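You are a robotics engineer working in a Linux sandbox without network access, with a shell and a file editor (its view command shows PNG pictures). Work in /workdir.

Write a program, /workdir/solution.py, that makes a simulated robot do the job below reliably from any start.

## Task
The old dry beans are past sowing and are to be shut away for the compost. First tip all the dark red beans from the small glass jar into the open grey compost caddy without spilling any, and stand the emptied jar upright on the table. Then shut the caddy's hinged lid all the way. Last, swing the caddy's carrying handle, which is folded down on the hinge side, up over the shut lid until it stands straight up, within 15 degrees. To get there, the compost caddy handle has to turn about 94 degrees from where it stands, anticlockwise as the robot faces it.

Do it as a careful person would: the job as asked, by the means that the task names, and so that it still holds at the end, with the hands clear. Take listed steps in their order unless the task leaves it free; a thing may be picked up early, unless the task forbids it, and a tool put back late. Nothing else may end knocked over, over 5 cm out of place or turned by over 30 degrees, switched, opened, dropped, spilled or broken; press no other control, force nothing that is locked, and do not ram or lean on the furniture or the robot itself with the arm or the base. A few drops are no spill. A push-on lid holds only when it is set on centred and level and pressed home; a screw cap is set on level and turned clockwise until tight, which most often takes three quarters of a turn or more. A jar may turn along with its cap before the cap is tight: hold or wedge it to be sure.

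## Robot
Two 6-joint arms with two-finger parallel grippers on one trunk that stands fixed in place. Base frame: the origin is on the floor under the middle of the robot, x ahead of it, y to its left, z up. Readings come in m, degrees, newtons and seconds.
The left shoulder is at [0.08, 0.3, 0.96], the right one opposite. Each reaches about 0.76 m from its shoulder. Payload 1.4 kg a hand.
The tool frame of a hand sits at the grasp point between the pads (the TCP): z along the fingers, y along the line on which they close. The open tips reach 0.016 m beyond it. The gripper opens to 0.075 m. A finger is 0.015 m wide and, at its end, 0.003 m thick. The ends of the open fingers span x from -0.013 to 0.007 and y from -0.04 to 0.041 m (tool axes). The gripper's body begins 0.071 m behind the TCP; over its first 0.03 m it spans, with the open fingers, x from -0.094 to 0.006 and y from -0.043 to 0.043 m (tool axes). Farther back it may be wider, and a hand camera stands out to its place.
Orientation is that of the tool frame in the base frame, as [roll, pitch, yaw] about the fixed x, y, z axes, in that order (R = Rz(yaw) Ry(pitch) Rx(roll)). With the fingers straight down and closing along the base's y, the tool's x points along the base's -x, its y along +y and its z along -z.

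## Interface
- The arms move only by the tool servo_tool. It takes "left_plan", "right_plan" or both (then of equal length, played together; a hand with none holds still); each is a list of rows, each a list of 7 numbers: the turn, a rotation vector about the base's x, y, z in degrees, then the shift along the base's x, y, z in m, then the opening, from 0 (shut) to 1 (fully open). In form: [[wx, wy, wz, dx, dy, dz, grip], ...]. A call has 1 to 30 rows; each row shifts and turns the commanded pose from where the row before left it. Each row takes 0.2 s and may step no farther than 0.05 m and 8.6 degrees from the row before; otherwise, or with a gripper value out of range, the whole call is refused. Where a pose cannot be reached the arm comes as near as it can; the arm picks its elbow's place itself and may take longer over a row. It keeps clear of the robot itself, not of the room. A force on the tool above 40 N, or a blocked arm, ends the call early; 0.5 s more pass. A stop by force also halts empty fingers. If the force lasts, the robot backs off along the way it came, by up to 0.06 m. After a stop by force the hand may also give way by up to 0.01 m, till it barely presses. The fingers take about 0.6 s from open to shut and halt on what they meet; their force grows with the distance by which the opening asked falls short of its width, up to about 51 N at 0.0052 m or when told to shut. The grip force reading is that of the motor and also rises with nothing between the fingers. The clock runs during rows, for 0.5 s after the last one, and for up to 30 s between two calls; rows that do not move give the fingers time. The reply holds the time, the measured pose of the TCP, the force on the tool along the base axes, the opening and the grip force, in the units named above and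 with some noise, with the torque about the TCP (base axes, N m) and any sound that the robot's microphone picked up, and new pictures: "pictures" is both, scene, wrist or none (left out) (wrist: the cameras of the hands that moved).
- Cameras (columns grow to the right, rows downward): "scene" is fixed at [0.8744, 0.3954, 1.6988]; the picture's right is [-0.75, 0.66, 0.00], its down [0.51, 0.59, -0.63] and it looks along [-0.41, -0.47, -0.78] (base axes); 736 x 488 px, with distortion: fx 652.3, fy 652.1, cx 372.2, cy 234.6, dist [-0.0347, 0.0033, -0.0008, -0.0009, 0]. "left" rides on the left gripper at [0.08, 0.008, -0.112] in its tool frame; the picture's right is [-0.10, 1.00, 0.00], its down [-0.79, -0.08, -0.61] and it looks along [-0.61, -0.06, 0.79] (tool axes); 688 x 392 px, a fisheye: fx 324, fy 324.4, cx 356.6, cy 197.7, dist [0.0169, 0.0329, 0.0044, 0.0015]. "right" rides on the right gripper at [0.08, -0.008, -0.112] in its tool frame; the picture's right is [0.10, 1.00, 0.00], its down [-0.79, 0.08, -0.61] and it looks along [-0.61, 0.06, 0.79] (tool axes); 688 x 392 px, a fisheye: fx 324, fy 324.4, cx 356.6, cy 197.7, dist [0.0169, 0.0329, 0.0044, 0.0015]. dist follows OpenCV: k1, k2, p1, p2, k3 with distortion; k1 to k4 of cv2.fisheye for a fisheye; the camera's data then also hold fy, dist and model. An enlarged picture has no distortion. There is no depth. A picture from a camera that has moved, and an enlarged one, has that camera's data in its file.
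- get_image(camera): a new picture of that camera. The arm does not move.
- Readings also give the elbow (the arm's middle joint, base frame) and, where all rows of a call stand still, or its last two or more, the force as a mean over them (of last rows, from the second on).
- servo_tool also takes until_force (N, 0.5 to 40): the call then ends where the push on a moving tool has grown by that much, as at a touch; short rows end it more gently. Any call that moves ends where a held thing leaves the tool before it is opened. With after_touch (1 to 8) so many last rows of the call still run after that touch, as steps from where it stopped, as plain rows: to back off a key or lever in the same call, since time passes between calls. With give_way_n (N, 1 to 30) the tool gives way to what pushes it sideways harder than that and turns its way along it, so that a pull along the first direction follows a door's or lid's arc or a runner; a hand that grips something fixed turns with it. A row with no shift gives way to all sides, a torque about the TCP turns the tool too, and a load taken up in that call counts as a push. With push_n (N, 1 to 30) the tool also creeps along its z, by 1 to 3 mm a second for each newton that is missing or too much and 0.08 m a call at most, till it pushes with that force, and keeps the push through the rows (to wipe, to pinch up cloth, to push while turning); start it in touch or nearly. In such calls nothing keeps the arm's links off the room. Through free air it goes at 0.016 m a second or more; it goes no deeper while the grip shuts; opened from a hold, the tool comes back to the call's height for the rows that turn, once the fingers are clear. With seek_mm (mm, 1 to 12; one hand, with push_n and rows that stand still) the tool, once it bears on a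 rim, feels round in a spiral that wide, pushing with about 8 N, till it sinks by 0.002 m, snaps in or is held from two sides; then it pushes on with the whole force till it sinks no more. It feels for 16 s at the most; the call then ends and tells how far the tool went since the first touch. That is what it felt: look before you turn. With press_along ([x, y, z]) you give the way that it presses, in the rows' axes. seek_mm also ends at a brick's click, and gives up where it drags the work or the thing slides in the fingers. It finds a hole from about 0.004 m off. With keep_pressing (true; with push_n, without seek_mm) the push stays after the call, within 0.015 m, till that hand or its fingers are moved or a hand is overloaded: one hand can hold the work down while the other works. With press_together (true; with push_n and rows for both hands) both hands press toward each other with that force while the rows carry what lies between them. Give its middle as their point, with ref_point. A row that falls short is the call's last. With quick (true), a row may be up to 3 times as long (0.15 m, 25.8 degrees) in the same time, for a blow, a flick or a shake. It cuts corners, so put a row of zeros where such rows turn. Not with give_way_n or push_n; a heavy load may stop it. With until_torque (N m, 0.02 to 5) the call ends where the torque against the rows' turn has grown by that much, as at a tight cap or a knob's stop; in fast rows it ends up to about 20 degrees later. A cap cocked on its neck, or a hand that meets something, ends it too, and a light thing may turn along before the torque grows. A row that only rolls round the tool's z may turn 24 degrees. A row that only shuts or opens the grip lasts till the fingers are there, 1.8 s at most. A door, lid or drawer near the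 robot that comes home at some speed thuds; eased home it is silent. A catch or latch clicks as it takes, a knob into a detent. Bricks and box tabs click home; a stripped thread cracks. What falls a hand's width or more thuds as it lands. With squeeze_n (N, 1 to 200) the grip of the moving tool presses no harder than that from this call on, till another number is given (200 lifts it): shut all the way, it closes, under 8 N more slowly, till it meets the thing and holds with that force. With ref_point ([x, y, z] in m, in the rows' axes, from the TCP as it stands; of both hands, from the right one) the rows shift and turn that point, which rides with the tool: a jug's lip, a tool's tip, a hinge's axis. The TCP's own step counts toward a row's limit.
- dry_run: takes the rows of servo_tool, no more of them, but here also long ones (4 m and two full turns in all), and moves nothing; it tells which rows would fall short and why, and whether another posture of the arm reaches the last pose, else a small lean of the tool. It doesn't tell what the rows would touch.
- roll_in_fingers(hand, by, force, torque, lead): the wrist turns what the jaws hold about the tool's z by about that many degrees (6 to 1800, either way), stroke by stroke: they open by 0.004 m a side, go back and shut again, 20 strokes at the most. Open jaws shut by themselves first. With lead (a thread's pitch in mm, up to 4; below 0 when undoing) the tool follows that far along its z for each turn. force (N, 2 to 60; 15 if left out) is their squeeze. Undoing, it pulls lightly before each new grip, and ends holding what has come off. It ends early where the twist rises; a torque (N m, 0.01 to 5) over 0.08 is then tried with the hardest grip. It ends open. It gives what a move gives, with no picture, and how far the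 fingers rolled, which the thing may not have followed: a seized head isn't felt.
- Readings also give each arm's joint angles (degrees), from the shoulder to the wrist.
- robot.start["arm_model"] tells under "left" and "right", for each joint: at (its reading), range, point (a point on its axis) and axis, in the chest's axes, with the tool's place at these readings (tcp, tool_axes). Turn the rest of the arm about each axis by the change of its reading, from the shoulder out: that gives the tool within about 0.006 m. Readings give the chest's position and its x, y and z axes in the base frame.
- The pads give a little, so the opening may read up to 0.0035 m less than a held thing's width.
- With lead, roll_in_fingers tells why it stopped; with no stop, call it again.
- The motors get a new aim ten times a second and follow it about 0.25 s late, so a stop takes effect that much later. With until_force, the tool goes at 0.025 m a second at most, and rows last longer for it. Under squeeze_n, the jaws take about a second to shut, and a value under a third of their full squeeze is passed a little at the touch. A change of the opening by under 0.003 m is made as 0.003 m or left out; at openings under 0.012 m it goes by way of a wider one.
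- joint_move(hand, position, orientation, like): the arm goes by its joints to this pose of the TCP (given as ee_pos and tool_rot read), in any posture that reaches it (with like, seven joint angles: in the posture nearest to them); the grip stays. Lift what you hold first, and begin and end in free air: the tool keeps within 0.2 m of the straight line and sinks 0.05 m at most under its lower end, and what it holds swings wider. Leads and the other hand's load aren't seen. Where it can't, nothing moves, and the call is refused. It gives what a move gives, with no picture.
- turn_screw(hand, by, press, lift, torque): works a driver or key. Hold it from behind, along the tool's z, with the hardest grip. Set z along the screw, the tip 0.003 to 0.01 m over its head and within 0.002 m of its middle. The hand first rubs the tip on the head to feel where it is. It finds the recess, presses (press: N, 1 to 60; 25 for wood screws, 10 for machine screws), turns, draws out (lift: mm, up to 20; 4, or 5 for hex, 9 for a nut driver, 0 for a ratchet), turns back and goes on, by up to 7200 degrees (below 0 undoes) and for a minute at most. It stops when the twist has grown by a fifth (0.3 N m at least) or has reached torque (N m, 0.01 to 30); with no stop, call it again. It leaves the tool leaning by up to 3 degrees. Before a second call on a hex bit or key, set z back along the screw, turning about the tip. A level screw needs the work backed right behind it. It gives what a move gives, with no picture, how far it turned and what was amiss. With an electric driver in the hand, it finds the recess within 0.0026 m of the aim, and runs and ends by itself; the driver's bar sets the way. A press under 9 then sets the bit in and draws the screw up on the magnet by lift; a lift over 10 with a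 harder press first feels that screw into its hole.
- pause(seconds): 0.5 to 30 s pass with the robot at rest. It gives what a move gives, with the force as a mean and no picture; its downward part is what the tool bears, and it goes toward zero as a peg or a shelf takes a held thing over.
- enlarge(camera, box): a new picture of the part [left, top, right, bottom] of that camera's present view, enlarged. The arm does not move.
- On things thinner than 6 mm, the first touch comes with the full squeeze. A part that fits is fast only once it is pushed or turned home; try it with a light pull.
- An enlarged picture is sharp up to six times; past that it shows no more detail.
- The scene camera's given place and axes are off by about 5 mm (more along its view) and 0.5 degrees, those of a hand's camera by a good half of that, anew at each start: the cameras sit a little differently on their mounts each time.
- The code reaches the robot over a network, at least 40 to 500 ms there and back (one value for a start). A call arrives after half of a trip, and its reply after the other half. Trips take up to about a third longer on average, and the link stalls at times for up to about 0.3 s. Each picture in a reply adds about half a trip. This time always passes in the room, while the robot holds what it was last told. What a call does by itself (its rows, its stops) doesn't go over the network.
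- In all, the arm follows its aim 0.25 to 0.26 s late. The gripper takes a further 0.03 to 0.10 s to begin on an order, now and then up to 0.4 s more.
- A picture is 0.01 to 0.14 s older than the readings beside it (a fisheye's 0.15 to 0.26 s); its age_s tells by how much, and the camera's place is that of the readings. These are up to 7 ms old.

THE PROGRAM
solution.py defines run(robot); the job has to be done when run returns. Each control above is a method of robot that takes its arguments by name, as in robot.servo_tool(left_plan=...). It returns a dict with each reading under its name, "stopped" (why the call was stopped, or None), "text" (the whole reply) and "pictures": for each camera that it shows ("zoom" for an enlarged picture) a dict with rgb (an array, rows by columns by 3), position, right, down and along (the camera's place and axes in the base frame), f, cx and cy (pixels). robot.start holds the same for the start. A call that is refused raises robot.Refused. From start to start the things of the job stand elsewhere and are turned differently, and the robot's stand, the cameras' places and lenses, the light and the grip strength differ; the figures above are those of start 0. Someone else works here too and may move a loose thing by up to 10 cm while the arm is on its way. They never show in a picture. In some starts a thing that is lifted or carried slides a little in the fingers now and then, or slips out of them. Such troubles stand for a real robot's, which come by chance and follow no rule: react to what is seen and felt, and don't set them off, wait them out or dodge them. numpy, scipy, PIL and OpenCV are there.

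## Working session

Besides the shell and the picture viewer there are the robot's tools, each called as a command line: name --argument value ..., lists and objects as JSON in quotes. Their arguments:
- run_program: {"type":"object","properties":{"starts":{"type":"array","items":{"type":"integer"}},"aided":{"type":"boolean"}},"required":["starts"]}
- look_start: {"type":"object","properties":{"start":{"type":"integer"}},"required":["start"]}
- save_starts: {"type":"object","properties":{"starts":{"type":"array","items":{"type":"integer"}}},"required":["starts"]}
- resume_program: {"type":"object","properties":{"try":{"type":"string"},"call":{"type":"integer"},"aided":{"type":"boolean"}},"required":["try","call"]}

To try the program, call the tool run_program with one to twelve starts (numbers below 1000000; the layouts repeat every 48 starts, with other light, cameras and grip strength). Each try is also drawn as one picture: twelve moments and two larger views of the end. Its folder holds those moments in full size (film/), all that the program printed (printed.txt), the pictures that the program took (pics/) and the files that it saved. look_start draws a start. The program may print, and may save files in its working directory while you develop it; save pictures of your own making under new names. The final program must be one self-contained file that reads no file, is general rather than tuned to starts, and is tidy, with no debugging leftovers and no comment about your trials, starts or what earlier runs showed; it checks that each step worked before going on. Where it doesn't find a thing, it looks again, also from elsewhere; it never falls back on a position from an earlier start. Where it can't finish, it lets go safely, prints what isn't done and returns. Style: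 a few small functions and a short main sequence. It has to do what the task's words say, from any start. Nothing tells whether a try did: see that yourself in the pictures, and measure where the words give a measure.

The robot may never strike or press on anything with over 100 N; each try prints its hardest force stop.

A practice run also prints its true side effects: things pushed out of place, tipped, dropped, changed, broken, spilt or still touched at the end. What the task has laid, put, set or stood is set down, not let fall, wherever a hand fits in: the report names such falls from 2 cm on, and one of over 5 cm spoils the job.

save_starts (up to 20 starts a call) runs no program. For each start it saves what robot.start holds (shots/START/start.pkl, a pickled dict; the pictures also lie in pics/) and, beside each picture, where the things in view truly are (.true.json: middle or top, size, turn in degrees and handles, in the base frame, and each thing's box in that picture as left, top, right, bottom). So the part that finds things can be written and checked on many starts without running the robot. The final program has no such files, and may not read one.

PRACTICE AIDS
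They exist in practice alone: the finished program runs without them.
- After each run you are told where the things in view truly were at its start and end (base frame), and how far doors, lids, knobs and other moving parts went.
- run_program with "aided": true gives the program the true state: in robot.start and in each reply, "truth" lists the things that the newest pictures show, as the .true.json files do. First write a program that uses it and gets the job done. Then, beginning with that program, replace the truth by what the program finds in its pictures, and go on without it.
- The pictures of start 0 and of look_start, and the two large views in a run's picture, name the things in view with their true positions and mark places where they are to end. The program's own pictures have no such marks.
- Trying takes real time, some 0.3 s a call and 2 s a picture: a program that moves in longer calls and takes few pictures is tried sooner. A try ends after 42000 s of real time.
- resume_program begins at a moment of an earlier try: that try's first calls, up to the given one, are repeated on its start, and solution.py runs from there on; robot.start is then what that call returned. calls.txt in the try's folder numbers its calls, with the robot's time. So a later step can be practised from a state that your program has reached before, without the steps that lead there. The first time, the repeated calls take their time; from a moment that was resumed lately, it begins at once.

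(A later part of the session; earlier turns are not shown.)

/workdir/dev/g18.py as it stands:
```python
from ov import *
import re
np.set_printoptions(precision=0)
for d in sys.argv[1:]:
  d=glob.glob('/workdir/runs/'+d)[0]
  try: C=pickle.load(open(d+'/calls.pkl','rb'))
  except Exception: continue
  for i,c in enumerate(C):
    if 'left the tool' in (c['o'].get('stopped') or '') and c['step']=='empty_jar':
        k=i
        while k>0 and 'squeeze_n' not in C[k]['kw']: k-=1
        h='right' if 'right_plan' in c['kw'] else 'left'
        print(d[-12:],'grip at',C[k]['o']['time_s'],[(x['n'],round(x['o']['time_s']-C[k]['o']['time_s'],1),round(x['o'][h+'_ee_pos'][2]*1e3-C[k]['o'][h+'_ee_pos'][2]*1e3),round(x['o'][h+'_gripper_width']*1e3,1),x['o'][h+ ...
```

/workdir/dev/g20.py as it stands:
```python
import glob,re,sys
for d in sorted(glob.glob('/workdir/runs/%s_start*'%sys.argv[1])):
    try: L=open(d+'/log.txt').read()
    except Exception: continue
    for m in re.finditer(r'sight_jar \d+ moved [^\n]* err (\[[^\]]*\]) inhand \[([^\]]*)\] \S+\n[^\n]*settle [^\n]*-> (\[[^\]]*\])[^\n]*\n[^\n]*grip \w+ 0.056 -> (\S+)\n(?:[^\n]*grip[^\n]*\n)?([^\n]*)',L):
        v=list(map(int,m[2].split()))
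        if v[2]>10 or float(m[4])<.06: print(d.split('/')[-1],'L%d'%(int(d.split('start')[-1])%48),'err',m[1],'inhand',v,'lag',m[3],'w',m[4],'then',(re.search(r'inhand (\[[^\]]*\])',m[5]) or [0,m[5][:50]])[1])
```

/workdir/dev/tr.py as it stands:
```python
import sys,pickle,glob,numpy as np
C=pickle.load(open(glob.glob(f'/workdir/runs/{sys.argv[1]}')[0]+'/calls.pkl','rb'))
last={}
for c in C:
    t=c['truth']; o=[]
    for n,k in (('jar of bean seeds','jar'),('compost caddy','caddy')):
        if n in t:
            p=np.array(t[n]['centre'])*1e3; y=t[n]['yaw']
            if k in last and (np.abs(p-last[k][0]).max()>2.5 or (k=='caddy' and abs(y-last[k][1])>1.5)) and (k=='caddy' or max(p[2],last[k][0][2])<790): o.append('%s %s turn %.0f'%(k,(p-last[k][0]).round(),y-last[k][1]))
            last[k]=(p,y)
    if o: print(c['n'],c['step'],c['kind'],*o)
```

run_program --starts '[1042,1030,82,130,178,118,166,164,212,50,148,150]' --aided true

```text
start 1042: the program ran to its end; ended at 186 s after 87 calls; force stops 0; side effects: none; picture: runs/036_start1042/film.png
truly, at the start (base frame, m): jar of bean seeds middle [0.804, -0.152, 0.783], turned 52.0 degrees; compost caddy middle [0.483, -0.003, 0.834], turned -147.0 degrees; patio table top [0.682, 0.138, 0.74], turned -45.0 degrees; compost caddy lid middle [0.555, -0.112, 1.019], turned to 108.0 degrees (shut 0.0, open 108.0); compost caddy handle middle [0.534, -0.082, 0.893], turned to -94.0 degrees (shut -94.0, open 94.0); garden trowel middle [0.612, 0.393, 0.755], turned -37.0 degrees; watering can middle [0.297, 0.566, 0.846], turned 135.0 degrees; leaf stalk middle [0.615, 0.575, 1.02], turned to -0.0 degrees (shut 0.0, open 60.0); elephant ear plant middle [0.743, 0.488, 0.898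], turned -45.0 degrees; grey clay pot middle [0.742, 0.488, 0.812], turned -45.0 degrees
truly, at the end (base frame, m): jar of bean seeds middle [0.727, -0.157, 0.783], turned 55.0 degrees; compost caddy middle [0.483, -0.003, 0.834], turned -147.0 degrees; patio table top [0.682, 0.138, 0.74], turned -45.0 degrees; compost caddy lid middle [0.555, -0.112, 1.019], turned to 108.0 degrees (shut 0.0, open 108.0); compost caddy handle middle [0.534, -0.082, 0.893], turned to -94.0 degrees (shut -94.0, open 94.0); watering can middle [0.297, 0.566, 0.846], turned 135.0 degrees; leaf stalk middle [0.615, 0.575, 1.02], turned to -0.0 degrees (shut 0.0, open 60.0)
truly, parts that move: compost caddy lid turns from 0 (shut) to 108 (open) degrees: 108 at the start, 108 to 108 on the way, 108 at the end; compost caddy handle turns from -94 (shut) to 94 (open) degrees: -94 at the start, -94 to -94 on the way, -94 at the end; leaf stalk turns from 0 (shut) to 60 (open) degrees: -0 at the start, -0 to -0 on the way, -0 at the end

start 1030: the program ran to its end; ended at 195 s after 86 calls; force stops 0; side effects: none; picture: runs/036_start1030/film.png
truly, at the start (base frame, m): jar of bean seeds middle [0.82, -0.293, 0.783], turned -1.0 degrees; compost caddy middle [0.493, 0.147, 0.834], turned -111.0 degrees; patio table top [0.718, 0.103, 0.74], turned -45.0 degrees; compost caddy lid middle [0.615, 0.101, 1.019], turned to 108.0 degrees (shut 0.0, open 108.0); compost caddy handle middle [0.581, 0.114, 0.893], turned to -94.0 degrees (shut -94.0, open 94.0); sponge middle [0.152, 0.385, 0.756]; watering can middle [0.332, 0.53, 0.846], turned 135.0 degrees; garden trowel middle [0.647, 0.358, 0.755], turned -37.0 degrees; leaf stalk middle [0.65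, 0.54, 1.02], turned to -0.0 degrees (shut 0.0, open 60.0); elephant ear bulb middle [0.443, 0.717, 0.789], turned 115.0 degrees
truly, at the end (base frame, m): jar of bean seeds middle [0.731, -0.294, 0.783], turned -1.0 degrees; compost caddy middle [0.493, 0.147, 0.834], turned -111.0 degrees; compost caddy lid middle [0.615, 0.101, 1.019], turned to 108.0 degrees (shut 0.0, open 108.0); compost caddy handle middle [0.581, 0.114, 0.893], turned to -94.0 degrees (shut -94.0, open 94.0); watering can middle [0.332, 0.53, 0.846], turned 135.0 degrees; sponge middle [0.152, 0.385, 0.756]
truly, parts that move: compost caddy lid turns from 0 (shut) to 108 (open) degrees: 108 at the start, 108 to 108 on the way, 108 at the end; compost caddy handle turns from -94 (shut) to 94 (open) degrees: -94 at the start, -94 to -94 on the way, -94 at the end; leaf stalk turns from 0 (shut) to 60 (open) degrees: -0 at the start, -0 to -0 on the way, -0 at the end

start 82: the program ran to its end; ended at 192 s after 87 calls; force stops 0; side effects: none; picture: runs/036_start82/film.png
truly, at the start (base frame, m): jar of bean seeds middle [0.804, -0.152, 0.783], turned 52.0 degrees; compost caddy middle [0.483, -0.003, 0.834], turned -147.0 degrees; patio table top [0.682, 0.138, 0.74], turned -45.0 degrees; compost caddy lid middle [0.555, -0.112, 1.019], turned to 108.0 degrees (shut 0.0, open 108.0); compost caddy handle middle [0.534, -0.082, 0.893], turned to -94.0 degrees (shut -94.0, open 94.0); garden trowel middle [0.612, 0.393, 0.755], turned -37.0 degrees; watering can middle [0.297, 0.566, 0.846], turned 135.0 degrees; sponge middle [0.117, 0.421, 0.756]; leaf stalk middle [0.615, 0.575, 1.02], turned to -0.0 degrees (shut 0.0, open 60.0); elephant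 ear plant middle [0.743, 0.488, 0.898], turned -45.0 degrees; grey clay pot middle [0.742, 0.488, 0.812], turned -45.0 degrees
truly, at the end (base frame, m): jar of bean seeds middle [0.755, -0.152, 0.783], turned 55.0 degrees; compost caddy middle [0.483, -0.003, 0.834], turned -147.0 degrees; patio table top [0.682, 0.138, 0.74], turned -45.0 degrees; compost caddy lid middle [0.555, -0.112, 1.019], turned to 108.0 degrees (shut 0.0, open 108.0); compost caddy handle middle [0.534, -0.082, 0.893], turned to -94.0 degrees (shut -94.0, open 94.0); watering can middle [0.297, 0.566, 0.846], turned 135.0 degrees; sponge middle [0.117, 0.421, 0.756]; leaf stalk middle [0.615, 0.575, 1.02], turned to -0.0 degrees (shut 0.0, open 60.0)
truly, parts that move: compost caddy lid turns from 0 (shut) to 108 (open) degrees: 108 at the start, 108 to 108 on the way, 108 at the end; compost caddy handle turns from -94 (shut) to 94 (open) degrees: -94 at the start, -94 to -94 on the way, -94 at the end; leaf stalk turns from 0 (shut) to 60 (open) degrees: -0 at the start, -0 to -0 on the way, -0 at the end

start 130: the program ran to its end; ended at 251 s after 114 calls; force stops 0; side effects: none; picture: runs/036_start130/film.png
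truly, at the start (base frame, m): jar of bean seeds middle [0.804, -0.152, 0.783], turned 52.0 degrees; compost caddy middle [0.483, -0.003, 0.834], turned -147.0 degrees; patio table top [0.682, 0.138, 0.74], turned -45.0 degrees; compost caddy lid middle [0.555, -0.112, 1.019], turned to 108.0 degrees (shut 0.0, open 108.0); compost caddy handle middle [0.534, -0.082, 0.893], turned to -94.0 degrees (shut -94.0, open 94.0); garden trowel middle [0.612, 0.393, 0.755], turned -37.0 degrees; watering can middle [0.297, 0.566, 0.846], turned 135.0 degrees; leaf stalk middle [0.615, 0.575, 1.02], turned to -0.0 degrees (shut 0.0, open 60.0); elephant ear plant middle [0.743, 0.488, 0.898], turned -45.0 degrees; grey clay pot middle [0.742, 0.488, 0.812], turned -45.0 degrees
truly, at the end (base frame, m): jar of bean seeds middle [0.735, -0.165, 0.783], turned 61.0 degrees; compost caddy middle [0.483, -0.003, 0.834], turned -147.0 degrees; patio table top [0.682, 0.138, 0.74], turned -45.0 degrees; compost caddy lid middle [0.555, -0.112, 1.019], turned to 108.0 degrees (shut 0.0, open 108.0); compost caddy handle middle [0.534, -0.082, 0.893], turned to -94.0 degrees (shut -94.0, open 94.0); watering can middle [0.297, 0.566, 0.846], turned 135.0 degrees; leaf stalk middle [0.615, 0.575, 1.02], turned to -0.0 degrees (shut 0.0, open 60.0)
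truly, parts that move: compost caddy lid turns from 0 (shut) to 108 (open) degrees: 108 at the start, 108 to 108 on the way, 108 at the end; compost caddy handle turns from -94 (shut) to 94 (open) degrees: -94 at the start, -94 to -94 on the way, -94 at the end; leaf stalk turns from 0 (shut) to 60 (open) degrees: -0 at the start, -0 to -0 on the way, -0 at the end
empty_jar: the right arm stopped in row 6 (right hand): the held thing left the tool; the commanded pose is no

start 178: the program ran to its end; ended at 236 s after 116 calls; force stops 0; side effects: none; picture: runs/036_start178/film.png
truly, at the start (base frame, m): jar of bean seeds middle [0.804, -0.152, 0.783], turned 52.0 degrees; compost caddy middle [0.483, -0.003, 0.834], turned -147.0 degrees; compost caddy lid middle [0.555, -0.112, 1.019], turned to 108.0 degrees (shut 0.0, open 108.0); compost caddy handle middle [0.534, -0.082, 0.893], turned to -94.0 degrees (shut -94.0, open 94.0); garden trowel middle [0.612, 0.393, 0.755], turned -37.0 degrees; watering can middle [0.297, 0.566, 0.846], turned 135.0 degrees; sponge middle [0.117, 0.421, 0.756]; leaf stalk middle [0.615, 0.575, 1.02], turned to -0.0 degrees (shut 0.0, open 60.0); elephant ear plant middle [0.743, 0.488, 0.898], turned -45.0 degrees; grey clay pot middle [0.742, 0.488, 0.812], turned -45.0 degrees
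truly, at the end (base frame, m): jar of bean seeds middle [0.759, -0.154, 0.783], turned 35.0 degrees; compost caddy middle [0.483, -0.003, 0.834], turned -147.0 degrees; compost caddy lid middle [0.555, -0.112, 1.019], turned to 108.0 degrees (shut 0.0, open 108.0); compost caddy handle middle [0.534, -0.082, 0.893], turned to -94.0 degrees (shut -94.0, open 94.0); watering can middle [0.297, 0.566, 0.846], turned 135.0 degrees; sponge middle [0.117, 0.421, 0.756]; leaf stalk middle [0.615, 0.575, 1.02], turned to -0.0 degrees (shut 0.0, open 60.0)
truly, parts that move: compost caddy lid turns from 0 (shut) to 108 (open) degrees: 108 at the start, 108 to 108 on the way, 108 at the end; compost caddy handle turns from -94 (shut) to 94 (open) degrees: -94 at the start, -94 to -94 on the way, -94 at the end; leaf stalk turns from 0 (shut) to 60 (open) degrees: -0 at the start, -0 to -0 on the way, -0 at the end
empty_jar: the right arm stopped in row 5 (right hand): the held thing left the tool; the commanded pose is no

start 118: the program ran to its end; ended at 229 s after 85 calls; force stops 0; side effects: none; picture: runs/036_start118/film.png
truly, at the start (base frame, m): jar of bean seeds middle [0.82, -0.293, 0.783], turned -1.0 degrees; compost caddy middle [0.493, 0.147, 0.834], turned -111.0 degrees; patio table top [0.718, 0.103, 0.74], turned -45.0 degrees; compost caddy lid middle [0.615, 0.101, 1.019], turned to 108.0 degrees (shut 0.0, open 108.0); compost caddy handle middle [0.581, 0.114, 0.893], turned to -94.0 degrees (shut -94.0, open 94.0); sponge middle [0.152, 0.385, 0.756]; watering can middle [0.332, 0.53, 0.846], turned 135.0 degrees; garden trowel middle [0.647, 0.358, 0.755], turned -37.0 degrees; leaf stalk middle [0.65,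 0.54, 1.02], turned to -0.0 degrees (shut 0.0, open 60.0); elephant ear bulb middle [0.443, 0.717, 0.789], turned 115.0 degrees
truly, at the end (base frame, m): jar of bean seeds middle [0.758, -0.29, 0.783], turned 0.0 degrees; compost caddy middle [0.493, 0.147, 0.834], turned -111.0 degrees; patio table top [0.718, 0.103, 0.74], turned -45.0 degrees; compost caddy lid middle [0.615, 0.101, 1.019], turned to 108.0 degrees (shut 0.0, open 108.0); compost caddy handle middle [0.581, 0.114, 0.893], turned to -94.0 degrees (shut -94.0, open 94.0); watering can middle [0.332, 0.53, 0.846], turned 135.0 degrees; sponge middle [0.152, 0.385, 0.756]
truly, parts that move: compost caddy lid turns from 0 (shut) to 108 (open) degrees: 108 at the start, 108 to 108 on the way, 108 at the end; compost caddy handle turns from -94 (shut) to 94 (open) degrees: -94 at the start, -94 to -94 on the way, -94 at the end; leaf stalk turns from 0 (shut) to 60 (open) degrees: -0 at the start, -0 to -0 on the way, -0 at the end

start 166: the program ran to its end; ended at 233 s after 86 calls; force stops 0; side effects: none; picture: runs/036_start166/film.png
truly, at the start (base frame, m): jar of bean seeds middle [0.82, -0.293, 0.783], turned -1.0 degrees; compost caddy middle [0.493, 0.147, 0.834], turned -111.0 degrees; patio table top [0.718, 0.103, 0.74], turned -45.0 degrees; compost caddy lid middle [0.615, 0.101, 1.019], turned to 108.0 degrees (shut 0.0, open 108.0); compost caddy handle middle [0.581, 0.114, 0.893], turned to -94.0 degrees (shut -94.0, open 94.0); sponge middle [0.152, 0.385, 0.756]; watering can middle [0.332, 0.53, 0.846], turned 135.0 degrees; garden trowel middle [0.647, 0.358, 0.755], turned -37.0 degrees; leaf stalk middle [0.65, 0.54, 1.02], turned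 to -0.0 degrees (shut 0.0, open 60.0); elephant ear bulb middle [0.443, 0.717, 0.789], turned 115.0 degrees
truly, at the end (base frame, m): jar of bean seeds middle [0.773, -0.294, 0.783], turned -3.0 degrees; compost caddy middle [0.493, 0.147, 0.834], turned -111.0 degrees; compost caddy lid middle [0.615, 0.101, 1.019], turned to 108.0 degrees (shut 0.0, open 108.0); compost caddy handle middle [0.581, 0.114, 0.893], turned to -94.0 degrees (shut -94.0, open 94.0); watering can middle [0.332, 0.53, 0.846], turned 135.0 degrees; sponge middle [0.152, 0.385, 0.756]
truly, parts that move: compost caddy lid turns from 0 (shut) to 108 (open) degrees: 108 at the start, 108 to 108 on the way, 108 at the end; compost caddy handle turns from -94 (shut) to 94 (open) degrees: -94 at the start, -94 to -94 on the way, -94 at the end; leaf stalk turns from 0 (shut) to 60 (open) degrees: -0 at the start, -0 to -0 on the way, -0 at the end

start 164: the program ran to its end; ended at 142 s after 68 calls; force stops 0; side effects: seed jar tipped; spilled 10 ml or g; spilled 10 ml, and the words allow no drop; seed jar was dropped, not set down; something was spilt; picture: runs/036_start164/film.png
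truly, at the start (base frame, m): jar of bean seeds middle [0.796, -0.093, 0.783], turned 126.0 degrees; compost caddy middle [0.6, 0.068, 0.834], turned 2.0 degrees; patio table top [0.718, 0.173, 0.74], turned -45.0 degrees; compost caddy lid middle [0.596, 0.199, 1.019], turned to 108.0 degrees (shut 0.0, open 108.0); compost caddy handle middle [0.598, 0.162, 0.893], turned to -94.0 degrees (shut -94.0, open 94.0); garden trowel middle [0.647, 0.428, 0.755], turned -37.0 degrees; sponge middle [0.152, 0.456, 0.756]; watering can middle [0.332, 0.601, 0.846], turned 135.0 degrees; leaf stalk middle [0.65, 0.61, 1.02], turned to -0.0 degrees (shut 0.0, open 60.0); elephant ear plant middle [0.778, 0.523, 0.898], turned -45.0 degrees; grey clay pot middle [0.777, 0.524, 0.812], turned -45.0 degrees
truly, at the end (base frame, m): jar of bean seeds middle [0.716, -0.055, 0.774], turned -171.0 degrees; compost caddy middle [0.6, 0.068, 0.834], turned 2.0 degrees; patio table top [0.718, 0.173, 0.74], turned -45.0 degrees; compost caddy lid middle [0.596, 0.199, 1.019], turned to 108.0 degrees (shut 0.0, open 108.0); compost caddy handle middle [0.598, 0.162, 0.893], turned to -94.0 degrees (shut -94.0, open 94.0); watering can middle [0.332, 0.601, 0.846], turned 135.0 degrees; sponge middle [0.152, 0.456, 0.756]
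truly, parts that move: compost caddy lid turns from 0 (shut) to 108 (open) degrees: 108 at the start, 108 to 108 on the way, 108 at the end; compost caddy handle turns from -94 (shut) to 94 (open) degrees: -94 at the start, -94 to -94 on the way, -94 at the end; leaf stalk turns from 0 (shut) to 60 (open) degrees: -0 at the start, -0 to -0 on the way, -0 at the end
empty_jar: the right arm stopped in row 14 (right hand): the held thing left the tool; the commanded pose is n
empty_jar: neither arm reaches there
empty_jar: neither arm reaches there
empty_jar: neither arm reaches there
empty_jar: neither arm reaches there
empty_jar: neither arm reaches there
empty_jar: neither arm reaches there
Not done: tipping all the beans into the caddy and standing the jar on the table

start 212: the program ran to its end; ended at 179 s after 79 calls; force stops 0; side effects: none; picture: runs/036_start212/film.png
truly, at the start (base frame, m): jar of bean seeds middle [0.796, -0.093, 0.783], turned 126.0 degrees; compost caddy middle [0.6, 0.068, 0.834], turned 2.0 degrees; patio table top [0.718, 0.173, 0.74], turned -45.0 degrees; compost caddy lid middle [0.596, 0.199, 1.019], turned to 108.0 degrees (shut 0.0, open 108.0); compost caddy handle middle [0.598, 0.162, 0.893], turned to -94.0 degrees (shut -94.0, open 94.0); garden trowel middle [0.647, 0.428, 0.755], turned -37.0 degrees; sponge middle [0.152, 0.456, 0.756]; watering can middle [0.332, 0.601, 0.846], turned 135.0 degrees; leaf stalk middle [0.65, 0.61, 1.02], turned to -0.0 degrees (shut 0.0, open 60.0); elephant ear plant middle [0.778, 0.523, 0.898], turned -45.0 degrees; grey clay pot middle [0.777, 0.524, 0.812], turned -45.0 degrees
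truly, at the end (base frame, m): jar of bean seeds middle [0.738, -0.099, 0.783], turned 125.0 degrees; compost caddy middle [0.6, 0.068, 0.834], turned 2.0 degrees; patio table top [0.718, 0.173, 0.74], turned -45.0 degrees; compost caddy lid middle [0.596, 0.199, 1.019], turned to 108.0 degrees (shut 0.0, open 108.0); compost caddy handle middle [0.598, 0.162, 0.893], turned to -94.0 degrees (shut -94.0, open 94.0); watering can middle [0.332, 0.601, 0.846], turned 135.0 degrees; sponge middle [0.152, 0.456, 0.756]
truly, parts that move: compost caddy lid turns from 0 (shut) to 108 (open) degrees: 108 at the start, 108 to 108 on the way, 108 at the end; compost caddy handle turns from -94 (shut) to 94 (open) degrees: -94 at the start, -94 to -94 on the way, -94 at the end; leaf stalk turns from 0 (shut) to 60 (open) degrees: -0 at the start, -0 to -0 on the way, -0 at the end

start 50: the program ran to its end; ended at 206 s after 89 calls; force stops 0; side effects: none; picture: runs/036_start50/film.png
truly, at the start (base frame, m): jar of bean seeds middle [0.767, -0.062, 0.783], turned 50.0 degrees; compost caddy middle [0.587, 0.121, 0.834], turned -138.0 degrees; patio table top [0.718, 0.103, 0.74], turned -45.0 degrees; compost caddy lid middle [0.674, 0.024, 1.019], turned to 108.0 degrees (shut 0.0, open 108.0); compost caddy handle middle [0.65, 0.051, 0.893], turned to -94.0 degrees (shut -94.0, open 94.0); garden trowel middle [0.647, 0.358, 0.755], turned -37.0 degrees; watering can middle [0.332, 0.53, 0.846], turned 135.0 degrees; sponge middle [0.152, 0.385, 0.756]; leaf stalk middle [0.65, 0.54, 1.02], turned to -0.0 degrees (shut 0.0, open 60.0); elephant ear plant middle [0.778, 0.452, 0.898], turned -45.0 degrees; grey clay pot middle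 [0.777, 0.453, 0.812], turned -45.0 degrees; elephant ear bulb middle [0.443, 0.717, 0.789], turned 115.0 degrees
truly, at the end (base frame, m): jar of bean seeds middle [0.734, -0.067, 0.783], turned 51.0 degrees; compost caddy middle [0.587, 0.121, 0.834], turned -138.0 degrees; patio table top [0.718, 0.103, 0.74], turned -45.0 degrees; compost caddy lid middle [0.674, 0.024, 1.019], turned to 108.0 degrees (shut 0.0, open 108.0); compost caddy handle middle [0.65, 0.051, 0.893], turned to -94.0 degrees (shut -94.0, open 94.0); watering can middle [0.332, 0.53, 0.846], turned 135.0 degrees; sponge middle [0.152, 0.385, 0.756]
truly, parts that move: compost caddy lid turns from 0 (shut) to 108 (open) degrees: 108 at the start, 108 to 108 on the way, 108 at the end; compost caddy handle turns from -94 (shut) to 94 (open) degrees: -94 at the start, -94 to -94 on the way, -94 at the end; leaf stalk turns from 0 (shut) to 60 (open) degrees: -0 at the start, -0 to -0 on the way, -0 at the end; leaf stalk turns from 0 (shut) to 60 (open) degrees: -0 at the start, -0 to -0 on the way, -0 at the end; leaf stalk turns from 0 (shut) to 60 (open) degrees: 0 at the start, 0 to 0 on the way, 0 at the end; leaf stalk turns from 0 (shut) to 60 (open) degrees: -0 at the start, -0 to -0 on the way, -0 at the end; leaf stalk turns from 0 (shut) to 60 (open) degrees: 0 at the start, 0 to 0 on the way, 0 at the end

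start 148: the program ran to its end; ended at 190 s after 84 calls; force stops 0; side effects: none; picture: runs/036_start148/film.png
truly, at the start (base frame, m): jar of bean seeds middle [0.8, -0.129, 0.783], turned 133.0 degrees; compost caddy middle [0.506, 0.1, 0.834], turned 173.0 degrees; patio table top [0.718, 0.103, 0.74], turned -45.0 degrees; compost caddy lid middle [0.489, -0.029, 1.019], turned to 108.0 degrees (shut 0.0, open 108.0); compost caddy handle middle [0.494, 0.007, 0.893], turned to -94.0 degrees (shut -94.0, open 94.0); garden trowel middle [0.647, 0.358, 0.755], turned -37.0 degrees; watering can middle [0.332, 0.53, 0.846], turned 135.0 degrees; sponge middle [0.152, 0.385, 0.756]; leaf stalk middle [0.65, 0.54, 1.02], turned to -0.0 degrees (shut 0.0, open 60.0); elephant ear plant middle [0.778, 0.452, 0.898], turned -45.0 degrees; grey clay pot middle [0.777, 0.453, 0.812], turned -45.0 degrees; elephant ear bulb middle [0.443, 0.717, 0.789], turned 115.0 degrees
truly, at the end (base frame, m): jar of bean seeds middle [0.748, -0.129, 0.783], turned 124.0 degrees; compost caddy middle [0.506, 0.1, 0.834], turned 173.0 degrees; patio table top [0.718, 0.103, 0.74], turned -45.0 degrees; compost caddy lid middle [0.489, -0.029, 1.019], turned to 108.0 degrees (shut 0.0, open 108.0); compost caddy handle middle [0.494, 0.007, 0.893], turned to -94.0 degrees (shut -94.0, open 94.0); watering can middle [0.332, 0.53, 0.846], turned 135.0 degrees; sponge middle [0.152, 0.385, 0.756]
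truly, parts that move: compost caddy lid turns from 0 (shut) to 108 (open) degrees: 108 at the start, 108 to 108 on the way, 108 at the end; compost caddy handle turns from -94 (shut) to 94 (open) degrees: -94 at the start, -94 to -94 on the way, -94 at the end; leaf stalk turns from 0 (shut) to 60 (open) degrees: -0 at the start, -0 to -0 on the way, -0 at the end

start 150: the program ran to its end; ended at 202 s after 86 calls; force stops 0; side effects: none; picture: runs/036_start150/film.png
truly, at the start (base frame, m): jar of bean seeds middle [0.791, -0.144, 0.783], turned 50.0 degrees; compost caddy middle [0.497, 0.105, 0.834], turned 59.0 degrees; patio table top [0.682, 0.138, 0.74], turned -45.0 degrees; compost caddy lid middle [0.385, 0.171, 1.019], turned to 108.0 degrees (shut 0.0, open 108.0); compost caddy handle middle [0.417, 0.153, 0.893], turned to -94.0 degrees (shut -94.0, open 94.0); garden trowel middle [0.612, 0.393, 0.755], turned -37.0 degrees; elephant ear plant middle [0.743, 0.488, 0.898], turned -45.0 degrees; grey clay pot middle [0.742, 0.488, 0.812], turned -45.0 degrees; leaf stalk middle [0.615, 0.575, 1.02], turned to -0.0 degrees (shut 0.0, open 60.0); watering can middle [0.297, 0.566, 0.846], turned 135.0 degrees; sponge middle [0.117, 0.421, 0.756]; glass jar middle [0.89, 0.439, 0.827], turned -45.0 degrees
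truly, at the end (base frame, m): jar of bean seeds middle [0.745, -0.144, 0.783], turned 53.0 degrees; compost caddy middle [0.497, 0.105, 0.834], turned 59.0 degrees; patio table top [0.682, 0.138, 0.74], turned -45.0 degrees; compost caddy lid middle [0.385, 0.171, 1.019], turned to 108.0 degrees (shut 0.0, open 108.0); compost caddy handle middle [0.417, 0.153, 0.893], turned to -94.0 degrees (shut -94.0, open 94.0); watering can middle [0.297, 0.566, 0.846], turned 135.0 degrees; sponge middle [0.117, 0.421, 0.756]; leaf stalk middle [0.615, 0.575, 1.02], turned to -0.0 degrees (shut 0.0, open 60.0)
truly, parts that move: compost caddy lid turns from 0 (shut) to 108 (open) degrees: 108 at the start, 108 to 108 on the way, 108 at the end; compost caddy handle turns from -94 (shut) to 94 (open) degrees: -94 at the start, -94 to -94 on the way, -94 at the end; leaf stalk turns from 0 (shut) to 60 (open) degrees: -0 at the start, -0 to -0 on the way, -0 at the end; leaf stalk turns from 0 (shut) to 60 (open) degrees: -0 at the start, -0 to -0 on the way, -0 at the end; leaf stalk turns from 0 (shut) to 60 (open) degrees: -0 at the start, -0 to -0 on the way, -0 at the end
```

```bash
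cd /workdir/dev; cat skip.txt; ls; PYTHONPATH=. python sm.py 036 | head -60
```

```text
nudge_lid press_lid raise_handle
P.pkl
__pycache__
a.txt
a0.txt
a1.txt
b.txt
build.py
cl.py
core.py
d1.py
dry.py
e1.py
e10.py
e11.py
e12.py
e13.py
e14.py
e2.py
e20.py
e21.py
e22.py
e23.py
e24.py
e25.py
e26.py
e3.py
e4.py
e5.py
e6.py
e7.py
e8.py
e9.py
ed.py
f1.py
g1.py
g10.py
g11.py
g12.py
g13.npy
g13.py
g14.pkl
g14.py
g15.py
g16.py
g17.npy
g17.py
g18.py
g19.py
g2.py
g20.py
g21.py
g3.py
g4.py
g5.py
g6.py
g7.py
g8.py
g9.py
hs.pkl
jars.pkl
jt.py
k1.py
k2.pkl
k2.py
k3.py
k4.py
k5.py
k6.py
kin.py
l1.py
layouts.pkl
lib.py
m.py
m0.png
m1.png
main.py
main_024.py
main_026.py
main_028.py
mont.py
motion.py
o.txt
o0.txt
o1.txt
o2.txt
ov.py
p1.py
p2.py
p3.py
pg.py
r1.py
r2.py
r3.py
r4.py
r5.py
r6.py
r7.py
r8.py
sd.py
skip.txt
sm.py
src
src_020
src_024
src_026
src_028
src_029
src_032
src_033
stub.py
t2.py
t3.py
t4.py
t5.py
t6.py
t7.py
t8.py
tab.py
tr.py
v.png
v1.py
v2.png
v2.py
v3.py
v4.py
w1.npy
w1.py
w2.py
wrap.py
x1.py
x2.py
x3.py
## 50 (L2) jar0.79 cad0.93 held0.87 pitch ['16', '16', '15'] empty ['0.52'] rest ['[-44 -17] 0', '[0 0] 0'] beans ['0'] pour ['2.3'] settle max 8 handle []
    moved: 33 empty_jar jar [-6 -2 3] turn 0; 59 empty_jar jar [-5 -1 6] turn 0; 82 empty_jar jar [ 4 4 -3] turn 0
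## 82 (L34) jar0.83 cad0.71 held0.97 pitch ['23', '22', '23'] empty ['0.50'] rest ['[-48  -9] 2', '[0 0] 0'] beans ['0'] pour ['1.0'] settle max 14 handle []
    moved: 25 empty_jar jar [-7 0 2] turn -1; 53 empty_jar jar [-4 0 5] turn 0
## 118 (L22) jar0.77 cad0.79 held0.87 pitch ['25', '24', '25'] empty ['0.59'] rest ['[-65   0] -0', '[0 0] -0'] beans ['0'] pour ['1.7'] settle max 20 handle []
    moved: 26 empty_jar jar [-6 0 3] turn 0
## 130 (L34) jar0.78 cad0.83 held1.04 pitch ['21', '22', '25'] empty ['0.54'] rest ['[-58 -21] 2', '[-42 -26] 1', '[0 0] -0'] beans ['0'] pour ['1.1'] settle max 13 handle []
    HITCH set_down the right arm stopped in row 6 (right hand): the held thing left the tool; the commanded pose is now the measured one
    HITCH empty_jar the right arm stopped in row 6 (right hand): the held thing left the tool; the commanded pose is now the measured one
    moved: 23 empty_jar jar [-7 -1 1] turn 0; 52 empty_jar jar [-6 0 6] turn 0; 81 empty_jar jar [-4 0 3] turn 0
## 148 (L4) jar0.94 cad0.98 held0.92 pitch ['20', '18', '20'] empty ['0.47'] rest ['[-60   0] -0', '[0 0] 0'] beans ['0'] pour ['0.4'] settle max 5 handle []
    moved: 23 empty_jar jar [-8 -1 3] turn 0; 45 empty_jar jar [4 1 0] turn -7; 49 empty_jar jar [ 1 -4 0] turn -1
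## 150 (L6) jar0.79 cad0.97 held0.87 pitch ['22', '17', '18'] empty ['0.56'] rest ['[-48   0] -0', '[0 0] 0'] beans ['0'] pour ['1.1'] settle max 17 handle []
## 164 (L20) jar0.90 cad-1.00 held1.18 pitch ['22'] empty [] rest ['[-65  -1] 0'] beans [] pour ['1.8'] settle max 6 handle []
    HITCH empty_jar the right arm stopped in row 14 (right hand): the held thing left the tool; the commanded pose is now the measured one
    HITCH empty_jar neither arm reaches there
    HITCH empty_jar neither arm reaches there
    HITCH empty_jar neither arm reaches there
    HITCH empty_jar neither arm reaches there
    HITCH empty_jar neither arm reaches there
    HITCH empty_jar neither arm reaches there
    moved: 20 empty_jar jar [ 1 -4 0] turn 1; 23 empty_jar jar [-5 -2 6] turn 0
## 166 (L22) jar0.75 cad0.75 held0.88 pitch ['24', '26', '25'] empty ['0.56'] rest ['[-49   0] 0', '[0 0] 0'] beans ['0'] pour ['1.6'] settle max 17 handle []
## 178 (L34) jar0.83 cad0.84 held1.00 pitch ['24', '22', '24'] empty ['0.48'] rest ['[-59  -8] 4', '[-42  -6] 2', '[0 0] -0'] beans ['0'] pour ['1.1'] settle max 18 handle []
    HITCH set_down the right arm stopped in row 5 (right hand): the held thing left the tool; the commanded pose is now the measured one
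    HITCH empty_jar the right arm stopped in row 5 (right hand): the held thing left the tool; the commanded pose is now the measured one
    moved: 25 empty_jar jar [-4 -1 3] turn 0; 53 empty_jar jar [-7 0 2] turn 0
## 212 (L20) jar0.88 cad0.83 held0.87 pitch ['17', '16', '19'] empty ['0.60'] rest ['[-61 -12] 0', '[0 0] -0'] beans ['0'] pour ['1.4'] settle max 12 handle []
    moved: 23 empty_jar jar [-6 -2 4] turn 0
## 1030 (L22) jar0.62 cad0.73 held0.85 pitch ['24', '24', '34'] empty ['0.61'] rest ['[-60   0] 0', '[0 0] -0'] beans ['0'] pour ['1.7'] settle max 5 handle []
    moved: 23 empty_jar jar [-6 0 1] turn 0; 52 empty_jar jar [-5 0 6] turn 0
## 1042 (L34) jar0.79 cad0.85 held0.89 pitch ['26', '24', '33'] empty ['0.46'] rest ['[-54  -3] 4', '[0 0] 0'] beans ['0'] pour ['1.3'] settle max 11 handle []
    moved: 26 empty_jar jar [-6 0 3] turn 0; 55 empty_jar jar [-4 0 6] turn 0
```

```bash
cd /workdir/dev; cat /workdir/runs/036_start164/log.txt | head -120; PYTHONPATH=. python g18.py 036_start164; PYTHONPATH=. python g20.py 036
```

```text
  0.0 == clear_view call 0
  0.0 update None ['caddy', 'jar'] missing [] caddy [1 2 0 1] jar [-2 -2  0] scores [0.53, 0.36, 0.52, 0.36, 0.36, 0.49, 0.95]
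  0.0 route left gap 31 table 130 1.0s
 11.2 route right gap 68 table 129 0.5s
 17.5 == empty_jar call 4
 17.5 update 5 ['caddy', 'jar'] missing [] caddy [0 1 0 1] jar [-2 -2  0] scores [0.51, 0.95]
 17.5 plan_grasp left 1311.7
 17.5 plan_grasp right 14.2
 20.0 grip right 0.075 -> 0.075
 20.0 route right gap 68 table 161 0.4s
 26.3 update 8 ['caddy', 'jar'] missing [] caddy [1 1 0 1] jar [-2 -2  0] scores [0.5, 0.94]
 26.3 sight_jar 9 moved [ 15   3 -14] err [ 13   0 -14] inhand [-76   2 231] 0.92
 26.3 plan_grasp right 35.9
 26.3 route right gap 44 table 15 1.3s
 35.9    settle [ 0 -3  6] -> [-1 -1 -1] 1 [ 0.2  0.7 -0.3 -0.   0.   0. ]
 35.9 sight_jar 13 moved [ 4 -1 11] err [17 -1 -3] inhand [ -6  -2 126] 0.90
 35.9 plan_grasp right 44.0
 38.2    settle [-1  0  2] -> [-1  0  2] 0 [ 0.2  0.7 -0.3 -0.   0.   0. ]
 38.2 sight_jar 15 moved [ 2 -4  1] err [19 -4 -2] inhand [12 -4 81] 1.00
 41.2    settle [1 4 9] -> [-1  2 -2] 1 [-0.   1.2 -0.2 -0.1 -0.  -0. ]
 41.2 sight_jar 18 moved [ 0 -3  2] err [19 -7  1] inhand [10 -5 38] 1.03
 42.5    settle [-1  2 -1] -> [-1  2 -1] 0 [-0.   1.2 -0.2 -0.1 -0.  -0. ]
 44.6 grip right 0.056 -> 0.0631
 45.8 grip right 0 -> 0.0631
 45.8 sight_jar 22 moved [-4 -1  0] err [14 -5  1] inhand [ 7 -4 33] 1.02
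 50.6    settle [ -1   0 -12] -> [-2  0 -6] 1 [-0.  -0.8  0.   0.2  0.   0. ]
 50.6 plan_rest [-65  -1] 0
 50.6 == set_down call 24
 55.7    settle [-1 -3 -5] -> [0 0 0] 3 [ 0.2 -1.2 -0.6 -0.1  0.1  0. ]
 62.9 == let_go call 31
 64.2 grip right 0.075 -> 0.075
 68.8 update 35 ['caddy', 'jar'] missing [] caddy [1 1 0 1] jar [-1  3  0] scores [0.52, 0.89]
 68.8 plan_grasp left 177.7
 68.8 plan_grasp right 0.3
 71.2 grip right 0.075 -> 0.075
 71.2 route right gap 56 table 82 0.4s
 74.8 update 38 ['caddy', 'jar'] missing [] caddy [1 1 0 1] jar [-3 -2  0] scores [0.5, 0.91]
 74.8 sight_jar 39 moved [ 6 -1 -4] err [ 3 -3 -4] inhand [-63  -9 189] 0.94
 74.8 plan_grasp right 0.2
 74.8 route right gap 53 table 31 0.5s
 83.5    settle [-1 -1  4] -> [ 0 -1  1] 1 [ 0.1  0.5 -0.3 -0.1 -0.1 -0. ]
 83.5 sight_jar 43 moved [8 5 1] err [11  2 -3] inhand [-17   1 102] 1.09
 83.5 plan_grasp right 0.4
 87.2    settle [ 2 -1  3] -> [1 0 2] 1 [ 0.2  0.6 -0.2 -0.1 -0.1 -0. ]
 87.2 sight_jar 46 moved [ 4 -1  1] err [15  1 -1] inhand [-1 -2 52] 1.15
 89.4    settle [-1  2  2] -> [-1  2  2] 0 [ 0.2  0.6 -0.2 -0.1 -0.1 -0. ]
 89.4 sight_jar 48 moved [-1  1  2] err [13  1  1] inhand [ 8 -1  4] 1.17
 90.8    settle [-1  1  0] -> [-1  1  0] 0 [ 0.2  0.6 -0.2 -0.1 -0.1 -0. ]
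 92.2 grip right 0.056 -> 0.0663
 93.4 grip right 0 -> 0.0663
 93.4 sight_jar 52 moved [ 2 -3  0] err [14  1  0] inhand [ 4 -5  3] 1.21
 99.0    settle [ -1   0 -10] -> [1 1 3] 2 [ 0.1 -1.2 -0.4 -0.   0.2  0. ]
100.6    held jar err [12  1  2] tilt 1 0 w 0.0663
100.6 held: pitch 22 h 65 d -1 1.18
100.6 plan_pour 1.8 to 126 side [57. 51. 42. 40. 44.] gap 41
100.6 route right gap 43 table 33 1.9s
124.1    ! 58 ['heard: thud', 'stopped in row 14 (right hand): the held thing left the tool; the commanded pose is now the measured one']
124.1 HITCH empty_jar the right arm stopped in row 14 (right hand): the held thing left the tool; the commanded pose is now the measured one
124.1 PRINT empty_jar: the right arm stopped in row 14 (right hand): the held thing left the tool; the commanded pose is now the measured one
125.5 grip right 0.015 -> 0.015
127.1 == empty_jar call 60
127.1 update 61 ['caddy', 'jar'] missing [] caddy [1 2 0 1] jar [-5 74  9] scores [0.5, 0.49]
127.1 plan_grasp left 358.4
127.1 plan_grasp right 117.8
127.1 HITCH empty_jar neither arm reaches there
127.1 PRINT empty_jar: neither arm reaches there
127.1 == empty_jar call 61
127.1 update 62 ['caddy', 'jar'] missing [] caddy [1 1 0 1] jar [-7 73  9] scores [0.49, 0.47]
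127.1 plan_grasp left 364.9
127.1 plan_grasp right 117.7
127.1 HITCH empty_jar neither arm reaches there
127.1 PRINT empty_jar: neither arm reaches there
127.1 == empty_jar call 62
127.1 update 63 ['caddy', 'jar'] missing [] caddy [1 2 0 1] jar [-5 74  9] scores [0.5, 0.48]
127.1 plan_grasp left 325.5
127.1 plan_grasp right 118.0
127.1 HITCH empty_jar neither arm reaches there
127.1 PRINT empty_jar: neither arm reaches there
127.1 == empty_jar call 63
127.1 update 64 ['caddy', 'jar'] missing [] caddy [1 2 0 1] jar [-7 73  9] scores [0.5, 0.49]
127.1 plan_grasp left 315.4
127.1 plan_grasp right 117.7
127.1 HITCH empty_jar neither arm reaches there
127.1 PRINT empty_jar: neither arm reaches there
127.1 == empty_jar call 64
127.1 update 65 ['caddy', 'jar'] missing [] caddy [1 1 0 1] jar [-7 73  9] scores [0.49, 0.47]
127.1 plan_grasp left 316.5
127.1 plan_grasp right 118.3
127.1 HITCH empty_jar neither arm reaches there
127.1 PRINT empty_jar: neither arm reaches there
127.1 == empty_jar call 65
127.1 update 66 ['caddy', 'jar'] missing [] caddy [1 2 0 1] jar [-5 74  9] scores [0.49, 0.47]
127.1 plan_grasp left 323.2
127.1 plan_grasp right 117.9
127.1 HITCH empty_jar neither arm reaches there
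127.1 PRINT empty_jar: neither arm reaches there
127.1 PRINT Not done: tipping all the beans into the caddy and standing the jar on the table
127.1 == withdraw call 66
127.1 route right gap 68 table 253 0.4s
141.8 end real 269
036_start1030 L22 err [19  1 29] inhand [11, -2, 37] lag [1 0 3] w 0.0658 then [18  0 33]
036_start1042 L34 err [ 6  5 20] inhand [17, 0, 30] lag [ 0  0 -1] w 0.067 then [ 8 -1 26]
036_start118 L22 err [17  4 19] inhand [16, -1, 36] lag [0 0 0] w 0.066 then [12  2 35]
036_start130 L34 err [ 9 10 19] inhand [16, -1, 32] lag [ 0  0 -1] w 0.0663 then [ 7  4 33]
036_start130 L34 err [17 18 21] inhand [18, 2, 26] lag [1 0 8] w 0.066 then [21  4 24]
036_start148 L4 err [ 9  7 -2] inhand [14, 1, 32] lag [1 0 0] w 0.0659 then [ 9 -1 31]
036_start150 L6 err [ 11   0 -12] inhand [14, -2, 24] lag [ 0  0 -2] w 0.067 then [10  0 22]
036_start164 L20 err [19 -7  1] inhand [10, -5, 38] lag [-1  2 -1] w 0.0631 then [ 7 -4 33]
036_start166 L22 err [-5  2 27] inhand [15, -1, 14] lag [1 0 2] w 0.0659 then [19  0 28]
036_start178 L34 err [ 8  4 24] inhand [16, -5, 27] lag [-1  2  0] w 0.0658 then [ 8  3 31]
036_start178 L34 err [ 5  3 23] inhand [18, 0, 18] lag [0 1 1] w 0.066 then [14 -1 18]
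036_start178 L34 err [ 4  4 20] inhand [8, 1, 13] lag [ 2 -1  0] w 0.066 then [ 3 -2  1]
036_start212 L20 err [ 8  2 -2] inhand [15, -2, 32] lag [ 0  0 -1] w 0.0628 then [ 7 -1 34]
036_start50 L2 err [14  1 -3] inhand [13, -4, 23] lag [-1  0 -3] w 0.066 then [ 8 -2 23]
036_start50 L2 err [22 10  1] inhand [13, -2, 16] lag [0 0 3] w 0.0645 then [ 6  4 -1]
036_start82 L34 err [ 2  7 21] inhand [17, -2, 28] lag [-1  0 -2] w 0.0658 then [ 7  1 23]Traceback (most recent call last):
  File "/workdir/dev/g18.py", line 1, in <module>
    from ov import *
  File "/workdir/dev/ov.py", line 2, in <module>
    from main import *
  File "/workdir/dev/main.py", line 5, in <module>
    import cv2
ModuleNotFoundError: No module named 'cv2'
```

```bash
cd /workdir/dev; echo $PYTHONPATH; python g18.py 036_start164; cat g18.py; cat /workdir/runs/036_start164/calls.txt | sed -n 50,62p; ls /workdir/runs/036_start164 /workdir/runs/036_start164/film
```

```text
036_start164 grip at 93.4 [(51, 0.0, 0, 66.3, 58.9), (55, 5.6, 24, 66.3, 58.7), (56, 7.2, 60, 66.3, 59.2), (58, 30.7, 237, 0.0, 34.1)]
from ov import *
import re
np.set_printoptions(precision=0)
for d in sys.argv[1:]:
  d=glob.glob('/workdir/runs/'+d)[0]
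  try: C=pickle.load(open(d+'/calls.pkl','rb'))
  except Exception: continue
  for i,c in enumerate(C):
    if 'left the tool' in (c['o'].get('stopped') or '') and c['step']=='empty_jar':
        k=i
        while k>0 and 'squeeze_n' not in C[k]['kw']: k-=1
        h='right' if 'right_plan' in c['kw'] else 'left'
        print(d[-12:],'grip at',C[k]['o']['time_s'],[(x['n'],round(x['o']['time_s']-C[k]['o']['time_s'],1),round(x['o'][h+'_ee_pos'][2]*1e3-C[k]['o'][h+'_ee_pos'][2]*1e3),round(x['o'][h+'_gripper_width']*1e3,1),x['o'][h+'_grip_force']) for x in [C[k]]+C[k+1:i+1][-4:] if x['kind']=='servo_tool'])
50 92.2 s servo_tool
51 93.4 s servo_tool
52 93.5 s get_image
53 97.0 s servo_tool
54 98.0 s servo_tool
55 99.0 s servo_tool
56 100.6 s servo_tool
57 100.7 s get_image
58 124.1 s servo_tool
59 125.5 s servo_tool
60 127.1 s servo_tool
61 127.2 s get_image
62 128.5 s get_image
/workdir/runs/036_start164:
calls.pkl
calls.txt
film
film.png
log.txt
pics
printed.txt
rec.pkl
solution.py

/workdir/runs/036_start164/film:
00_0s.png
01_17s.png
02_26s.png
03_40s.png
04_60s.png
05_69s.png
06_81s.png
07_93s.png
08_127s.png
09_130s.png
10_133s.png
11_142s.png
```

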